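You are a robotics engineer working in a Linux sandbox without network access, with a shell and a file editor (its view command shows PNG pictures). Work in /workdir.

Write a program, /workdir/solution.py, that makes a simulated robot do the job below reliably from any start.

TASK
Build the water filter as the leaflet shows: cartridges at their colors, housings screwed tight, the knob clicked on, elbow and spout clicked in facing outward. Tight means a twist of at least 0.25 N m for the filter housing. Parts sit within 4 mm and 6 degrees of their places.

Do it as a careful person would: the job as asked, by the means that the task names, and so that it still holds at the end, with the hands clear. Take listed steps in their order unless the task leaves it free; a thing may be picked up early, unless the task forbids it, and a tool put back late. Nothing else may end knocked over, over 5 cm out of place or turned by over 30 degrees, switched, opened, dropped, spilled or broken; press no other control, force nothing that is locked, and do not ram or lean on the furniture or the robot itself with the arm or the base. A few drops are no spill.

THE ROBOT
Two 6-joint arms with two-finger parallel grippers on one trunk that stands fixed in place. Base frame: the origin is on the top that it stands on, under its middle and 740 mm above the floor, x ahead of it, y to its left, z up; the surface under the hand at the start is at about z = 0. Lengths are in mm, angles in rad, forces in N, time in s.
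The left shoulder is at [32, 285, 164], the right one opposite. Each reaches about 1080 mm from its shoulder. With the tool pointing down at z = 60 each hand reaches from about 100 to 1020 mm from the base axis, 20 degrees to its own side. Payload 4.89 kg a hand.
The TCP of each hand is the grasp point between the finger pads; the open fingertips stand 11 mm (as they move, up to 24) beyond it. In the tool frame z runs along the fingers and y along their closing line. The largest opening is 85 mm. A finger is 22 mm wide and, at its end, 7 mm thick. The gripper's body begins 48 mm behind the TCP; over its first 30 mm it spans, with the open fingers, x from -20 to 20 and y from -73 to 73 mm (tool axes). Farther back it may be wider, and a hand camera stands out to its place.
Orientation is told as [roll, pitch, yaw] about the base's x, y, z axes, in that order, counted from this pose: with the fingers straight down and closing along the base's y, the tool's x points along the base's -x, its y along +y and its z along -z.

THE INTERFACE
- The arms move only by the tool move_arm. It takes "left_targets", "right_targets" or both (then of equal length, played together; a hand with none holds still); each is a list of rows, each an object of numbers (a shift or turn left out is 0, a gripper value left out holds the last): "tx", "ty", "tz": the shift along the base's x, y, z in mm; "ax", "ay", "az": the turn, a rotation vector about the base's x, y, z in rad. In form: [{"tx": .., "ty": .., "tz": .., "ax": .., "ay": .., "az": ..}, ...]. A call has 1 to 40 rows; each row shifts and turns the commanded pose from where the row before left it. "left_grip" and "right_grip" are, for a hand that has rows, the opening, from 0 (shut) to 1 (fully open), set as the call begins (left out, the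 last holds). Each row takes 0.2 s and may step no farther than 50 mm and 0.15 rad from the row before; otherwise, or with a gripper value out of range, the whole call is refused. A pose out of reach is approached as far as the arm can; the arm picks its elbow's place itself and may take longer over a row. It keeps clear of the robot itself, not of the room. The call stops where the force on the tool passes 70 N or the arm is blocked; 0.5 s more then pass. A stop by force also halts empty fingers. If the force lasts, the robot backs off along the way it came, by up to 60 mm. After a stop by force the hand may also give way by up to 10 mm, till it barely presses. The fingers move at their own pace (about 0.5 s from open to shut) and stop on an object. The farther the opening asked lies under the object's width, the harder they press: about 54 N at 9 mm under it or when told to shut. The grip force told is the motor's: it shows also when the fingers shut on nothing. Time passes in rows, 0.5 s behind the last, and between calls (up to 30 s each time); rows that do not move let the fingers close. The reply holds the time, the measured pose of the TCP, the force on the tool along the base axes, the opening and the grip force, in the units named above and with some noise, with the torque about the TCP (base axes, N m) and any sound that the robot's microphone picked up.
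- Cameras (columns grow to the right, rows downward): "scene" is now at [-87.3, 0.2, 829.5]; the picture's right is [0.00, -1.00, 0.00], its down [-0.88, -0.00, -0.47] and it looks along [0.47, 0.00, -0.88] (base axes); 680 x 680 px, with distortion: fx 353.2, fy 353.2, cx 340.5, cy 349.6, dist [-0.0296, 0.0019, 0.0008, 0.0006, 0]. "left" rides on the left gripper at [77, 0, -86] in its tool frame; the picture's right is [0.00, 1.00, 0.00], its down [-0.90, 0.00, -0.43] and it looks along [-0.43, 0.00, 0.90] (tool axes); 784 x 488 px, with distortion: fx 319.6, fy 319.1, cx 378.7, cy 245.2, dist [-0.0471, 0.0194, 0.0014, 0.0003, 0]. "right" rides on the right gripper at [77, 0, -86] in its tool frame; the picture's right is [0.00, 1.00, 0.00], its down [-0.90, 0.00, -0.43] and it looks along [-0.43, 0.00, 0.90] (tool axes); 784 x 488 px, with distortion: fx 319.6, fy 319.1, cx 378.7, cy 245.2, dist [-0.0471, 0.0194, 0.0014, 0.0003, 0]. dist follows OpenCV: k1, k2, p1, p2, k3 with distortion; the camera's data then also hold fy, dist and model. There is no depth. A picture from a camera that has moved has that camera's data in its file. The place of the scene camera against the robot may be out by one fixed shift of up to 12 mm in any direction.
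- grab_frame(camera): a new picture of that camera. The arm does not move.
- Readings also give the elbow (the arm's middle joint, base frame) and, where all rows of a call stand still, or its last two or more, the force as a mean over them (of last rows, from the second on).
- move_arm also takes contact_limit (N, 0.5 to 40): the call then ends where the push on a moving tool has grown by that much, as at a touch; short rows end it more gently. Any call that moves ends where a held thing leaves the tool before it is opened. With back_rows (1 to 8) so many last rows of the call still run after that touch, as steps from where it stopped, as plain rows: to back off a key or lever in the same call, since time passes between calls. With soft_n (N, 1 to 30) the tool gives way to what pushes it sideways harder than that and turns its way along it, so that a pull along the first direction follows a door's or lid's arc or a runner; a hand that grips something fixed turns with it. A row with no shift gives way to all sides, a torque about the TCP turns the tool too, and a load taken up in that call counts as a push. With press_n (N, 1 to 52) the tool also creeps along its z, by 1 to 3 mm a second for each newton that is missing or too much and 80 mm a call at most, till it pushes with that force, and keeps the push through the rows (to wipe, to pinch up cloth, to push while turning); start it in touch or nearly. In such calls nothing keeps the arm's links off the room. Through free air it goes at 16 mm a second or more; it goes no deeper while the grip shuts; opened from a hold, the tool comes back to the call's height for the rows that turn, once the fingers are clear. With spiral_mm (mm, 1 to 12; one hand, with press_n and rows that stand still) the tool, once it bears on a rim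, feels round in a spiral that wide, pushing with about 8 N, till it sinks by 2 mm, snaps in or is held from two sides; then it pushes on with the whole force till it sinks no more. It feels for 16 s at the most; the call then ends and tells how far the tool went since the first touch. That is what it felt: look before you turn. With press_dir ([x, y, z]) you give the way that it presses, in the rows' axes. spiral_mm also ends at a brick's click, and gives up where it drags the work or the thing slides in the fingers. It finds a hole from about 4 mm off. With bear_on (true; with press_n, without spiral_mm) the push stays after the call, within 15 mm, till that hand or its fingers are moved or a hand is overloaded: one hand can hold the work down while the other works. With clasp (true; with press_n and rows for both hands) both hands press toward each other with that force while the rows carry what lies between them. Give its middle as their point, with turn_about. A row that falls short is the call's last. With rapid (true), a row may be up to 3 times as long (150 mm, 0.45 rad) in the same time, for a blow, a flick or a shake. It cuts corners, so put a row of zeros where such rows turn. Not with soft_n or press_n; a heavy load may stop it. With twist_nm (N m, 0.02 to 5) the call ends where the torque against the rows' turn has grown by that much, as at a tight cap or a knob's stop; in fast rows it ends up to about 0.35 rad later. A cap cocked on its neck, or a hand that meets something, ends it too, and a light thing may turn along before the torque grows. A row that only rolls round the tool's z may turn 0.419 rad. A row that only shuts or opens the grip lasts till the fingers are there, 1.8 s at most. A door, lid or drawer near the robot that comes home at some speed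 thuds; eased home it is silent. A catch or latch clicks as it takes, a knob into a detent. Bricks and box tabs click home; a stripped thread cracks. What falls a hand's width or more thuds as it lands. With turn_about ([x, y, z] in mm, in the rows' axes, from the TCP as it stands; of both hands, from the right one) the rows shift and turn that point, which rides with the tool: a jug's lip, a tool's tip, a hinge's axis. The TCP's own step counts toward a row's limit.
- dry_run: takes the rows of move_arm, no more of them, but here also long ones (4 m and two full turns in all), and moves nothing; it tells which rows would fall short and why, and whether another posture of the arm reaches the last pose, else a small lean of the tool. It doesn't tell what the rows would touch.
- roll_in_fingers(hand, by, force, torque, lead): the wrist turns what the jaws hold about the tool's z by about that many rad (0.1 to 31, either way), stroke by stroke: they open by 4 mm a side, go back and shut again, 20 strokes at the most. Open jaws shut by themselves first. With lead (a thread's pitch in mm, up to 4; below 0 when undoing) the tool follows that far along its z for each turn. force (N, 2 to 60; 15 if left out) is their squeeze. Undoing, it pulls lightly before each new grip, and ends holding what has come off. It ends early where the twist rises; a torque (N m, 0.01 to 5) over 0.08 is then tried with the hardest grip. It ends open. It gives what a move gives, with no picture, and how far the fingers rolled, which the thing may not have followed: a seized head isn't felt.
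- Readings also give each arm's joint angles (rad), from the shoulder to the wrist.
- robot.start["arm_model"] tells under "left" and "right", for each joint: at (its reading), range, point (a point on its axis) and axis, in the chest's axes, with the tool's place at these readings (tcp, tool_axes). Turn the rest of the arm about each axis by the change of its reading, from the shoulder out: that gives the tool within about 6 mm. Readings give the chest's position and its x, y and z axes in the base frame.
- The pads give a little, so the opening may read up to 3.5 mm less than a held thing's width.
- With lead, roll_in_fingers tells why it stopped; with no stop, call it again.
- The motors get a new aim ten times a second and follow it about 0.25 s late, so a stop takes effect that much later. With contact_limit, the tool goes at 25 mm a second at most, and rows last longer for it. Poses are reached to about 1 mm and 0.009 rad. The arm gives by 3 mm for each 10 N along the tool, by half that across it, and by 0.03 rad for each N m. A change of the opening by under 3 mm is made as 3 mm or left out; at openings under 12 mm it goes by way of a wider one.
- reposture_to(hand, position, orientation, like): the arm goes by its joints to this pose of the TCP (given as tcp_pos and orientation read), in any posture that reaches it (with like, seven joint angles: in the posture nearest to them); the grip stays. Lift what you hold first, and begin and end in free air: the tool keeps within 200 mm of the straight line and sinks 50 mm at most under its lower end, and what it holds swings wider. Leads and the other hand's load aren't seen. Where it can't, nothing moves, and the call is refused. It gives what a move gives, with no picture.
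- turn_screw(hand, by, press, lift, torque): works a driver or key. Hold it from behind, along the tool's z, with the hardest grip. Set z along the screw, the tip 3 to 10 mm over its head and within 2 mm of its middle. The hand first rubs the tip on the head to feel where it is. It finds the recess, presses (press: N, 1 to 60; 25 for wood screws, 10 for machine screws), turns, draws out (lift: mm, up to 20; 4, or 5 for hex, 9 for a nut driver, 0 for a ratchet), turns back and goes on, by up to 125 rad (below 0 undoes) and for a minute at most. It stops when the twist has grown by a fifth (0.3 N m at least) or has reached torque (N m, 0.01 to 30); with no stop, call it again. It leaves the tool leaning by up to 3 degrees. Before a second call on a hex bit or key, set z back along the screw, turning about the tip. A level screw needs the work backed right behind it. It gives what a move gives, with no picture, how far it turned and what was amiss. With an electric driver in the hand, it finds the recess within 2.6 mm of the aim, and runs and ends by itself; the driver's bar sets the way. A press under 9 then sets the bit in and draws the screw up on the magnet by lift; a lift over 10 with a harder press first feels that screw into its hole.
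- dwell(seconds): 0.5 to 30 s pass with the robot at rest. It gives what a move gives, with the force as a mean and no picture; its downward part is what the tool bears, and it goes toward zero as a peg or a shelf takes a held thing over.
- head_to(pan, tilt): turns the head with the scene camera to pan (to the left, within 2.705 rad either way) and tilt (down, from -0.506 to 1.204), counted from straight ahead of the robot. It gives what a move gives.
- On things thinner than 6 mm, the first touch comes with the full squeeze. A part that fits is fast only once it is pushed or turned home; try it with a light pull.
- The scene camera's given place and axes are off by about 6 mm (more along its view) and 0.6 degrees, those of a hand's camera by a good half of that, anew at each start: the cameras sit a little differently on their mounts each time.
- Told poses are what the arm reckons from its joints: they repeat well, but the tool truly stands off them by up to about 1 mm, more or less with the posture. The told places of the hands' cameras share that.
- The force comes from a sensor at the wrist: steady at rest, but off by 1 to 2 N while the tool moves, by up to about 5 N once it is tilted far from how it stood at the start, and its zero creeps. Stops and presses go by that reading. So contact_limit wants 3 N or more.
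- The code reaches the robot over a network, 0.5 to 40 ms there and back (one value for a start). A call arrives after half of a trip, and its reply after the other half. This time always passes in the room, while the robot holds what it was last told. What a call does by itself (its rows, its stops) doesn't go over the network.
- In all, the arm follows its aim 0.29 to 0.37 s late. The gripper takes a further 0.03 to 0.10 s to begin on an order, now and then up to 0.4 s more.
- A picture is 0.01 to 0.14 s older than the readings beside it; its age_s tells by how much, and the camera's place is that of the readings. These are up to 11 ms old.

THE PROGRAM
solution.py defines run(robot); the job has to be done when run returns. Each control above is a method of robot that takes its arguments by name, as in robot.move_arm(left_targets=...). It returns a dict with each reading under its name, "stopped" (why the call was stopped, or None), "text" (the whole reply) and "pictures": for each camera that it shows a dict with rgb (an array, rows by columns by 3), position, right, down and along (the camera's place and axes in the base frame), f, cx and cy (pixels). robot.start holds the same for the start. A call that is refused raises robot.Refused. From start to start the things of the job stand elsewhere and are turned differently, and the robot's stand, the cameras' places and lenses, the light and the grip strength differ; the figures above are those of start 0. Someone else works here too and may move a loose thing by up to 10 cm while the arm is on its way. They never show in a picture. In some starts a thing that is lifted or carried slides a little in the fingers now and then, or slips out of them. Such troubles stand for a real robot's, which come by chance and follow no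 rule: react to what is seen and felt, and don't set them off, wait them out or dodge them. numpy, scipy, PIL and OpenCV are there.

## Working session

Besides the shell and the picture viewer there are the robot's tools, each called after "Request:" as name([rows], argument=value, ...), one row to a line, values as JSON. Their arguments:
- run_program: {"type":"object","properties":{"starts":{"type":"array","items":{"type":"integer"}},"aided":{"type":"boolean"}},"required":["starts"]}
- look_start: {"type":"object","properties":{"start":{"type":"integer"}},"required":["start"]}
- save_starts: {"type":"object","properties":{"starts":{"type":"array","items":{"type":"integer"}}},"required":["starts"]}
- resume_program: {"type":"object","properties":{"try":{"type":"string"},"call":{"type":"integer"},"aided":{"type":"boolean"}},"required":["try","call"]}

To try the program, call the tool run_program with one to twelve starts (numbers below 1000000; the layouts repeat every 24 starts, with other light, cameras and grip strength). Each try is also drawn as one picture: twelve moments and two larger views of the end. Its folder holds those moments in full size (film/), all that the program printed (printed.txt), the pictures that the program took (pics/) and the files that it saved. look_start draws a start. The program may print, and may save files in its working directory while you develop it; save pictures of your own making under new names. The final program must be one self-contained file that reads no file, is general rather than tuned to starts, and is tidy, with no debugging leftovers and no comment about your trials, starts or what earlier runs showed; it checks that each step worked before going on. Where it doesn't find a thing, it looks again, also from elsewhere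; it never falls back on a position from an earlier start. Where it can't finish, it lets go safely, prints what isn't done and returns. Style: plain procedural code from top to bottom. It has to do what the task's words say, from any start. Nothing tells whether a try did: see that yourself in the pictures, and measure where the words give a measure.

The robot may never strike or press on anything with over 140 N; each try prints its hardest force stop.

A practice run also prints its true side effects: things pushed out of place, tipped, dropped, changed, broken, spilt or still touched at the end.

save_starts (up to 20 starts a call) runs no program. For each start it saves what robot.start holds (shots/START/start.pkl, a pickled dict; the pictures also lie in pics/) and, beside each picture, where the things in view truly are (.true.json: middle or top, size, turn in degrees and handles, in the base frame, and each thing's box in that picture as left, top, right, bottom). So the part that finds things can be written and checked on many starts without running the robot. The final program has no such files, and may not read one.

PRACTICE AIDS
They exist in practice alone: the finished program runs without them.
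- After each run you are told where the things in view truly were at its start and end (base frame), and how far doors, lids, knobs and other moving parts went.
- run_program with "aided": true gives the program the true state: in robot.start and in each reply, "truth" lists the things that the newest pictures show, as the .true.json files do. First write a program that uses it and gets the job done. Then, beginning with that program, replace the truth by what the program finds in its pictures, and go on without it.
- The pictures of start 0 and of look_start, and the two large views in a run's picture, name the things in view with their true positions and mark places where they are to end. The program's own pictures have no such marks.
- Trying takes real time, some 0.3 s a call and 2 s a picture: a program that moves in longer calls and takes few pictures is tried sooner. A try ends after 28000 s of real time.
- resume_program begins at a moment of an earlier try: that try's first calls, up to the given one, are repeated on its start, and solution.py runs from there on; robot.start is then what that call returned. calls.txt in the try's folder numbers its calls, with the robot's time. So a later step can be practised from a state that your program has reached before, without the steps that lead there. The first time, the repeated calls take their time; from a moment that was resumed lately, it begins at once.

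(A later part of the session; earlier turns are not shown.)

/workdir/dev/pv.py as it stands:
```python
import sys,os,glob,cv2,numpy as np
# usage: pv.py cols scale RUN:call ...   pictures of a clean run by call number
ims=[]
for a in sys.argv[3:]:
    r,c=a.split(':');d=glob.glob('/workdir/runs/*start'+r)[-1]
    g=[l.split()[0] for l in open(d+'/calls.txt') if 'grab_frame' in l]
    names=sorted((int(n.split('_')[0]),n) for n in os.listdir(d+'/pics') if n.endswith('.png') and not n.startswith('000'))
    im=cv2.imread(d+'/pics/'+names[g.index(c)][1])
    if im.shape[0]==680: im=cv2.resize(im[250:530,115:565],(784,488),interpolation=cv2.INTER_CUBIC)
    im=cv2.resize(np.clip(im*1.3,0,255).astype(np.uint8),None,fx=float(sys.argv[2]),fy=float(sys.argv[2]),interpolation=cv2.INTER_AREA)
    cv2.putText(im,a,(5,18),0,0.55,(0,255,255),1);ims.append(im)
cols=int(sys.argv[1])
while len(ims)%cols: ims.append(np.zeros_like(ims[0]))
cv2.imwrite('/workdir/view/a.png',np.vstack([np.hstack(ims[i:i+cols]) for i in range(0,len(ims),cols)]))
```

View /workdir/view/rings16.png

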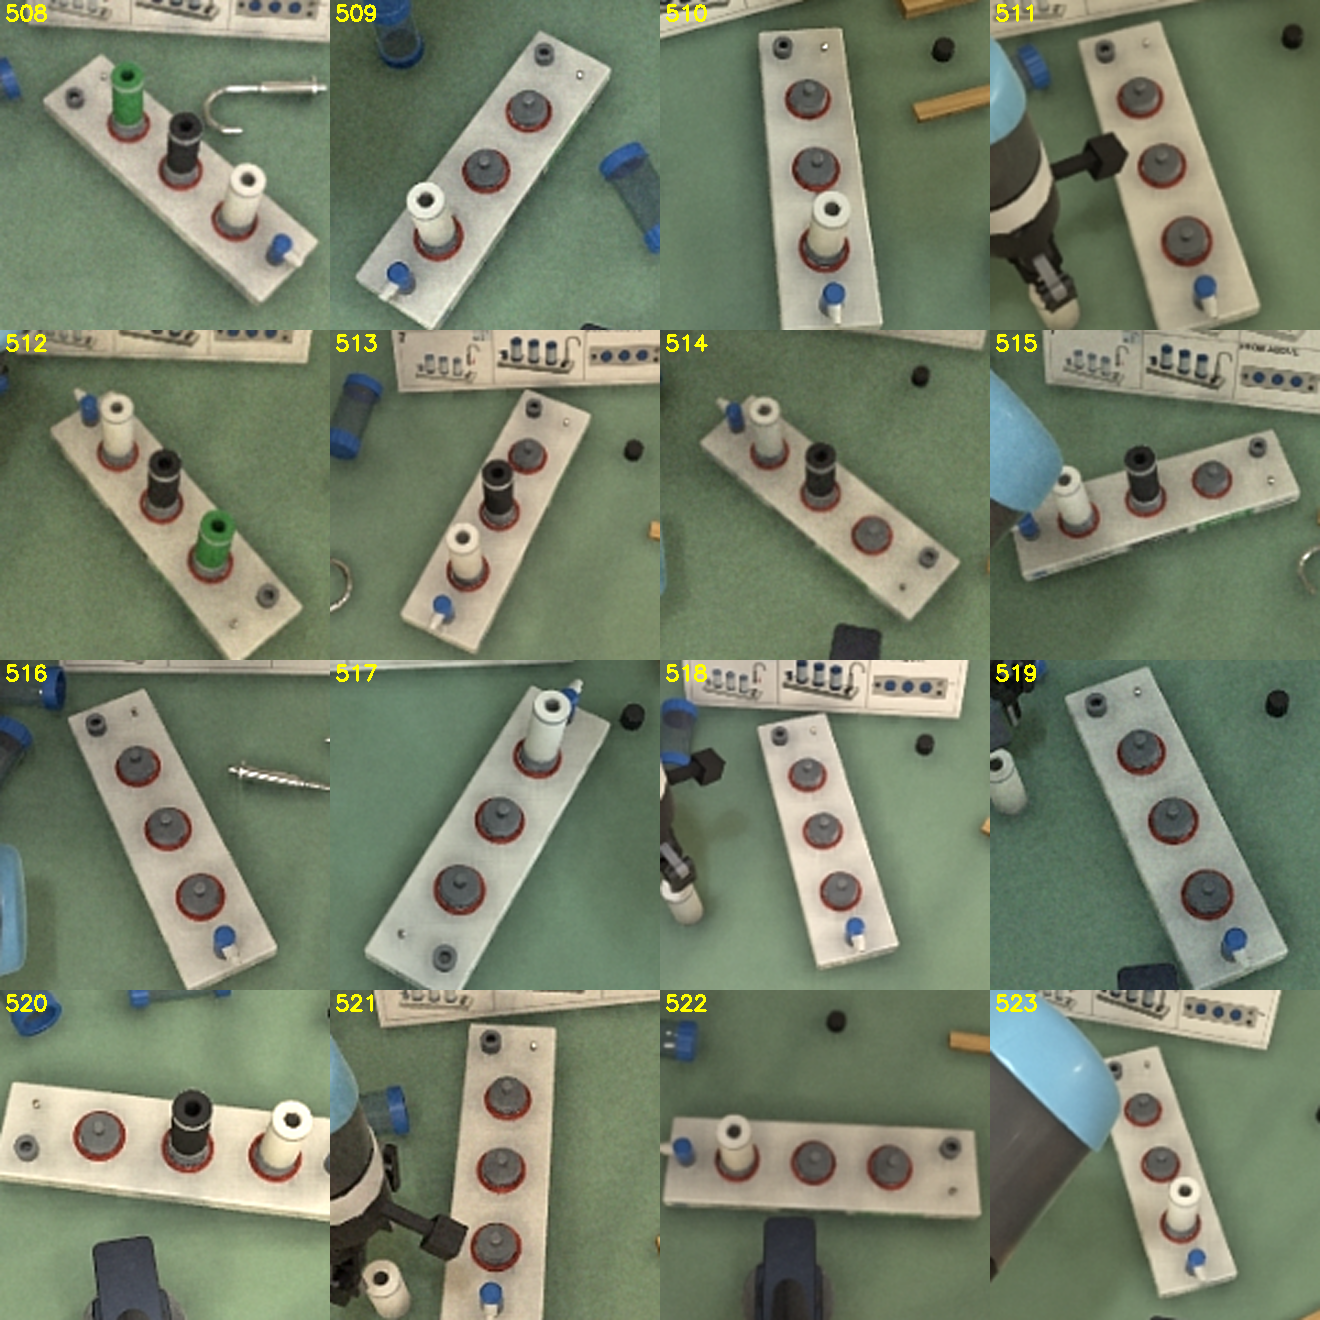

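```bash
cd /workdir && python3 - <<'E'
import glob,os
for s in 509,512,513,515,516:
    d=glob.glob('runs/06[67]_start%d'%s)[0]
    L=[l.split() for l in open(d+'/calls.txt')]
    names=[n for _,n in sorted((int(n.split('_')[0]),n) for n in os.listdir(d+'/pics') if n.endswith('.png') and not n.startswith('000'))]
    k=0
    for l in L:
        if l[3]=='grab_frame': l[3]=names[k].split('_')[1][:-4]; k+=1
    for i,l in enumerate(L):
        if l[3]=='scene' and L[i-1][3]=='move_arm' and i>10:
            print(s,' '.join('%s:%s(%.1f)'%(m[0],m[3][:1],float(m[1])-float(L[j-1][1])) for j,m in enumerate(L) if i-14<=j<=i))
E
```

```text
509 68:m(10.6) 69:m(5.6) 70:l(0.0) 71:s(0.2) 72:m(2.7) 73:m(1.0) 74:m(2.8) 75:m(1.0) 76:m(2.0) 77:m(1.9) 78:m(1.1) 79:m(2.0) 80:m(2.0) 81:m(5.9) 82:s(0.0)
512 261:m(2.7) 262:m(8.7) 263:m(1.9) 264:l(0.0) 265:s(0.2) 266:m(2.7) 267:m(1.0) 268:m(2.9) 269:m(1.1) 270:m(2.1) 271:m(3.5) 272:m(1.1) 273:m(1.9) 274:m(6.5) 275:s(0.0)
512 482:m(2.1) 483:m(9.3) 484:l(0.0) 485:l(0.3) 486:s(0.1) 487:m(3.2) 488:m(5.9) 489:l(0.0) 490:m(4.2) 491:m(4.6) 492:m(1.1) 493:m(1.7) 494:m(1.1) 495:m(5.8) 496:s(0.0)
513 172:m(3.3) 173:l(0.1) 174:m(2.0) 175:m(1.0) 176:m(1.1) 177:m(1.1) 178:m(1.7) 179:l(0.1) 180:m(2.4) 181:m(3.9) 182:l(0.0) 183:s(0.3) 184:m(2.4) 185:m(5.4) 186:s(0.0)
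515 271:m(1.6) 272:l(0.0) 273:m(2.7) 274:m(3.5) 275:l(0.1) 276:s(0.2) 277:m(2.4) 278:m(1.0) 279:m(2.8) 280:m(1.1) 281:m(2.0) 282:m(3.2) 283:m(1.0) 284:m(5.5) 285:s(0.1)
515 632:m(4.0) 633:r(0.0) 634:s(0.2) 635:m(2.6) 636:m(1.0) 637:m(2.8) 638:m(1.0) 639:m(2.1) 640:m(1.9) 641:m(1.0) 642:m(1.8) 643:m(2.1) 644:m(1.8) 645:m(5.7) 646:s(0.0)
516 520:m(1.7) 521:m(5.0) 522:m(5.5) 523:r(0.1) 524:s(0.2) 525:m(2.8) 526:m(1.0) 527:m(2.9) 528:m(1.1) 529:m(1.1) 530:m(2.1) 531:m(2.1) 532:m(2.1) 533:m(5.6) 534:s(0.0)
```

```bash
cd /workdir && md5sum solution.py final_c.py && python3 dev/pv.py 4 0.45 509:70 509:71 509:82 512:264 512:265 512:275 515:275 515:276 515:285 515:633 515:634 515:646 513:182 513:186 516:524 516:534
```

```text
1b897d3ddccd7e70db385a361d738d88  solution.py
1b897d3ddccd7e70db385a361d738d88  final_c.py
```

View /workdir/view/a.png

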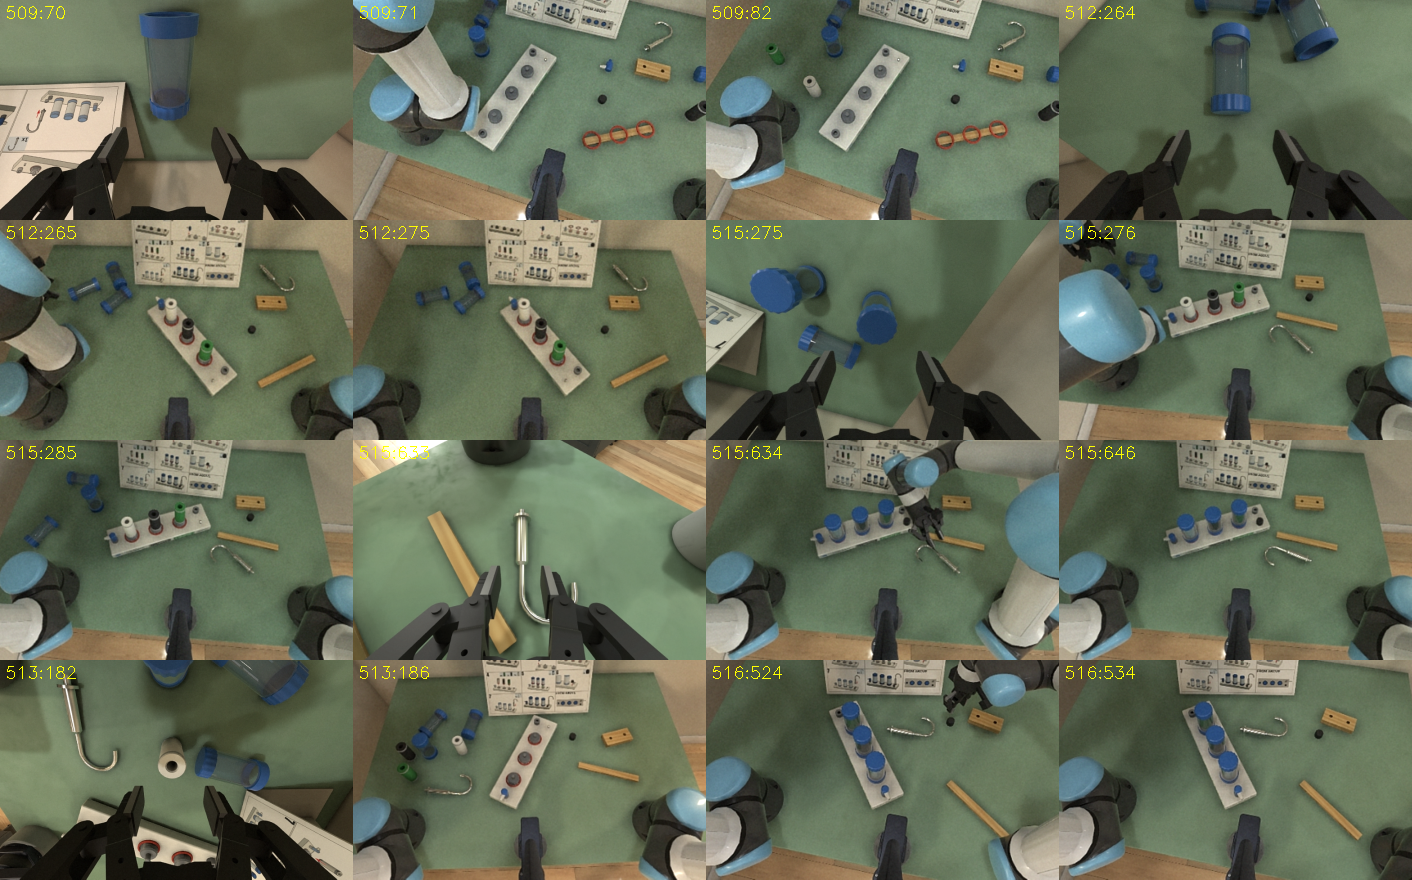

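```bash
cd /workdir && printf 'def run(robot):\n    print("STOPPED:", robot.start.get("stopped"))\n' > solution.py
```

```text
(no output)
```

Request:
resume_program(try="066_start509", call=77)

```text
start 509: the program ran to its end; ended at 225 s after 0 calls; force stops 0; side effects: none; picture: runs/072_start509/film.png
truly, at the start (base frame, mm): water filter base middle [230.0, 174.0, 33.0], turned -15.0 degrees; seal ring middle [154.0, -95.0, 15.0], turned -62.0 degrees; white filter cartridge middle [190.0, 339.0, 45.0], turned 64.0 degrees; seal ring middle [194.0, -169.0, 15.0], turned -62.0 degrees; black filter cartridge middle [248.0, 626.0, 45.0], turned -155.0 degrees; seal ring middle [233.0, -244.0, 15.0], turned -62.0 degrees; green filter cartridge middle [263.0, 506.0, 45.0], turned -148.0 degrees; filter housing middle [360.0, 338.0, 57.0], turned -63.0 degrees; filter housing middle [471.0, 468.0, 28.0], turned -5.0 degrees; filter housing middle [512.0, 375.0, 28.0], turned -1.0 degrees; inlet elbow middle [425.0, -94.0, 9.0], turned -91.0 degrees; flow knob middle [294.0, -102.0, 11.0], turned -180.0 degrees; filter spout middle [598.0, -242.0, 10.0], turned 48.0 degrees; water filter leaflet middle [636.0, 103.0, 133.0], turned -89.0 degrees; spout holder middle [447.0, -245.0, 11.0], turned -90.0 degrees; seal rest middle [194.0, -169.0, 6.0], turned -62.0 degrees
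truly, at the end (base frame, mm): water filter base middle [230.0, 174.0, 33.0], turned -15.0 degrees; seal ring middle [154.0, -95.0, 15.0], turned -62.0 degrees; white filter cartridge middle [190.0, 339.0, 45.0], turned 64.0 degrees; seal ring middle [194.0, -169.0, 15.0], turned -62.0 degrees; black filter cartridge middle [321.0, -380.0, 45.0], turned -8.0 degrees; seal ring middle [233.0, -244.0, 15.0], turned -62.0 degrees; green filter cartridge middle [263.0, 506.0, 45.0], turned -148.0 degrees; filter housing middle [360.0, 338.0, 57.0], turned -63.0 degrees; filter housing middle [467.0, -440.0, 28.0], turned 2.0 degrees; filter housing middle [511.0, 375.0, 28.0], turned 84.0 degrees; inlet elbow middle [425.0, -94.0, 9.0], turned -91.0 degrees; flow knob middle [294.0, -102.0, 11.0], turned -180.0 degrees; filter spout middle [598.0, -242.0, 10.0], turned 48.0 degrees; water filter leaflet middle [636.0, 103.0, 133.0], turned -89.0 degrees
STOPPED: stopped in row 1 (left hand): the held thing left the tool; the commanded pose is now the measured one
```

Request:
resume_program(try="066_start512", call=271)

```text
start 512: the program ran to its end; ended at 557 s after 0 calls; force stops 0; side effects: none; picture: runs/073_start512/film.png
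truly, at the start (base frame, mm): water filter base middle [276.0, -30.0, 33.0], turned -141.0 degrees; white filter cartridge middle [215.0, 268.0, 45.0], turned -78.0 degrees; black filter cartridge middle [199.0, 422.0, 45.0], turned 157.0 degrees; green filter cartridge middle [315.0, 337.0, 45.0], turned 85.0 degrees; filter housing middle [434.0, 244.0, 28.0], turned -130.0 degrees; filter housing middle [479.0, 379.0, 28.0], turned 122.0 degrees; filter housing middle [548.0, 264.0, 28.0], turned -64.0 degrees; inlet elbow middle [454.0, -238.0, 9.0], turned -15.0 degrees; flow knob middle [332.0, -258.0, 11.0], turned -162.0 degrees; filter spout middle [582.0, -399.0, 10.0], turned -58.0 degrees; water filter leaflet middle [621.0, -22.0, 133.0], turned -91.0 degrees; spout holder middle [447.0, -345.0, 11.0], turned -90.0 degrees
truly, at the end (base frame, mm): water filter base middle [276.0, -30.0, 33.0], turned -141.0 degrees; seal ring middle [353.0, 33.0, 33.0], turned -49.0 degrees; white filter cartridge middle [355.0, 32.0, 95.0], turned -171.0 degrees; seal ring middle [285.0, -24.0, 33.0], turned -170.0 degrees; black filter cartridge middle [285.0, -24.0, 95.0], turned 73.0 degrees; seal ring middle [213.0, -81.0, 33.0], turned 157.0 degrees; green filter cartridge middle [213.0, -79.0, 95.0], turned -147.0 degrees; filter housing middle [434.0, 244.0, 28.0], turned -130.0 degrees; filter housing middle [455.0, 392.0, 28.0], turned -163.0 degrees; filter housing middle [548.0, 264.0, 28.0], turned -64.0 degrees; inlet elbow middle [410.0, 77.0, 55.0], turned -141.0 degrees; flow knob middle [332.0, -258.0, 11.0], turned -162.0 degrees; filter spout middle [582.0, -399.0, 10.0], turned -58.0 degrees
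STOPPED: stopped in row 6 (left hand): the held thing left the tool; the commanded pose is now the measured one
```

Request:
resume_program(try="066_start515", call=282)

```text
start 515: the program ran to its end; ended at 582 s after 0 calls; force stops 0; side effects: none; picture: runs/074_start515/film.png
truly, at the start (base frame, mm): water filter base middle [301.0, 101.0, 33.0], turned -67.0 degrees; seal ring middle [297.0, -143.0, 15.0], turned -99.0 degrees; white filter cartridge middle [237.0, 377.0, 45.0], turned -11.0 degrees; seal ring middle [283.0, -226.0, 15.0], turned -99.0 degrees; seal ring middle [269.0, -310.0, 15.0], turned -99.0 degrees; filter housing middle [389.0, 362.0, 57.0], turned -81.0 degrees; filter housing middle [384.0, 494.0, 57.0], turned -115.0 degrees; filter housing middle [498.0, 437.0, 28.0], turned -94.0 degrees; inlet elbow middle [392.0, -358.0, 9.0], turned 59.0 degrees; flow knob middle [382.0, -242.0, 11.0], turned 80.0 degrees; filter spout middle [423.0, -399.0, 10.0], turned 39.0 degrees; water filter leaflet middle [571.0, 69.0, 133.0], turned -93.0 degrees; spout holder middle [447.0, -245.0, 11.0], turned -90.0 degrees; seal rest middle [283.0, -226.0, 6.0], turned -99.0 degrees
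truly, at the end (base frame, mm): water filter base middle [301.0, 101.0, 33.0], turned -67.0 degrees; seal ring middle [330.0, 27.0, 33.0], turned -45.0 degrees; white filter cartridge middle [263.0, 192.0, 95.0], turned 123.0 degrees; seal ring middle [297.0, 111.0, 33.0], turned -5.0 degrees; black filter cartridge middle [297.0, 110.0, 95.0], turned -64.0 degrees; seal ring middle [262.0, 193.0, 33.0], turned 26.0 degrees; green filter cartridge middle [332.0, 26.0, 95.0], turned 60.0 degrees; filter housing middle [389.0, 362.0, 57.0], turned -81.0 degrees; filter housing middle [252.0, 531.0, 28.0], turned -120.0 degrees; filter housing middle [498.0, 437.0, 28.0], turned -94.0 degrees; inlet elbow middle [235.0, 259.0, 55.0], turned -68.0 degrees; flow knob middle [382.0, -242.0, 11.0], turned 80.0 degrees; filter spout middle [200.0, -160.0, 10.0], turned 135.0 degrees
STOPPED: stopped in row 6 (left hand): the held thing left the tool; the commanded pose is now the measured one
```

Request:
resume_program(try="066_start515", call=640)

```text
start 515: the program ran to its end; ended at 1478 s after 0 calls; force stops 2, the hardest at 104 N; side effects: none; picture: runs/075_start515/film.png
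truly, at the start (base frame, mm): water filter base middle [301.0, 101.0, 33.0], turned -67.0 degrees; seal ring middle [297.0, -143.0, 15.0], turned -99.0 degrees; white filter cartridge middle [237.0, 377.0, 45.0], turned -11.0 degrees; seal ring middle [283.0, -226.0, 15.0], turned -99.0 degrees; seal ring middle [269.0, -310.0, 15.0], turned -99.0 degrees; filter housing middle [389.0, 362.0, 57.0], turned -81.0 degrees; filter housing middle [384.0, 494.0, 57.0], turned -115.0 degrees; filter housing middle [498.0, 437.0, 28.0], turned -94.0 degrees; inlet elbow middle [392.0, -358.0, 9.0], turned 59.0 degrees; flow knob middle [382.0, -242.0, 11.0], turned 80.0 degrees; filter spout middle [423.0, -399.0, 10.0], turned 39.0 degrees; water filter leaflet middle [571.0, 69.0, 133.0], turned -93.0 degrees; spout holder middle [447.0, -245.0, 11.0], turned -90.0 degrees; seal rest middle [283.0, -226.0, 6.0], turned -99.0 degrees
truly, at the end (base frame, mm): water filter base middle [324.0, 68.0, 33.0], turned -69.0 degrees; seal ring middle [352.0, -7.0, 33.0], turned -49.0 degrees; white filter cartridge middle [458.0, 276.0, 18.0], turned 140.0 degrees; seal ring middle [321.0, 78.0, 33.0], turned -9.0 degrees; black filter cartridge middle [473.0, 168.0, 19.0], turned 130.0 degrees; seal ring middle [287.0, 161.0, 33.0], turned 24.0 degrees; green filter cartridge middle [202.0, 96.0, 18.0], turned -89.0 degrees; filter housing middle [385.0, 230.0, 27.0], turned -142.0 degrees; filter housing middle [253.0, 402.0, 28.0], turned -107.0 degrees; filter housing middle [722.0, 478.0, 27.0], turned -2.0 degrees; inlet elbow middle [263.0, 228.0, 55.0], turned -69.0 degrees; flow knob middle [382.0, -242.0, 11.0], turned 80.0 degrees; filter spout middle [200.0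, -161.0, 10.0], turned 135.0 degrees; water filter leaflet middle [600.0, 3.0, 133.0], turned -103.0 degrees; seal rest middle [283.0, -226.0, 6.0], turned -99.0 degrees
STOPPED: None
```

```bash
cd /workdir && cp final_c.py solution.py && md5sum solution.py runs/066_start508/solution.py runs/067_start523/solution.py && python3 dev/lint.py && sed -n 1,22p solution.py && grep -n -i -E "\b(start [0-9]|trial|debug|truth|pickle|todo)" solution.py
```

```text
1b897d3ddccd7e70db385a361d738d88  solution.py
1b897d3ddccd7e70db385a361d738d88  runs/066_start508/solution.py
1b897d3ddccd7e70db385a361d738d88  runs/067_start523/solution.py
unused globals ['run']
long []
"""Builds the water filter in the leaflet's order: elbow, seal rings, cartridges, housings, knob, spout.

Lengths are in mm and angles in rad. A pose is a 4 x 4 matrix. A part's frame has its origin at the
middle of its foot, z up its axis and x along its nozzle or hook. All that is known about the robot
and the things on the table is kept in one dict, called job.
"""
import itertools

import cv2
import numpy as np
from scipy.sparse.csgraph import dijkstra
from scipy.spatial.transform import Rotation


# ---------------------------------------------------------------- poses

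def pose(position=(0, 0, 0), turn=(0, 0, 0)):
    """The pose with this position and rotation vector, or the poses for rows of them."""
    position, turn = np.broadcast_arrays(position, turn)
    frame = np.tile(np.eye(4), position.shape[:-1] + (1, 1))
    frame[..., :3, :3] = Rotation.from_rotvec(np.array(turn, float)).as_matrix()
    frame[..., :3, 3] = position
```

```bash
cd /workdir && md5sum solution.py runs/066_start508/solution.py runs/067_start523/solution.py && python3 -c "import solution; print(callable(solution.run))" && rm -rf __pycache__ && cat runs/06[67]_start*/printed.txt | sort | uniq -c
```

```text
1b897d3ddccd7e70db385a361d738d88  solution.py
1b897d3ddccd7e70db385a361d738d88  runs/066_start508/solution.py
1b897d3ddccd7e70db385a361d738d88  runs/067_start523/solution.py
True
     16 The filter is built.
      1 Trouble: the fingers missed the knob.
      3 Trouble: the left arm was stopped on its way.
      1 Trouble: the right arm was stopped on a straight way.
      1 Trouble: the right arm was stopped on its way.
      1 Trouble: the spout is not where it was.
      1 Trouble: the white cartridge is not in its place.
      1 Trouble: there is no room to put down the housing.
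```

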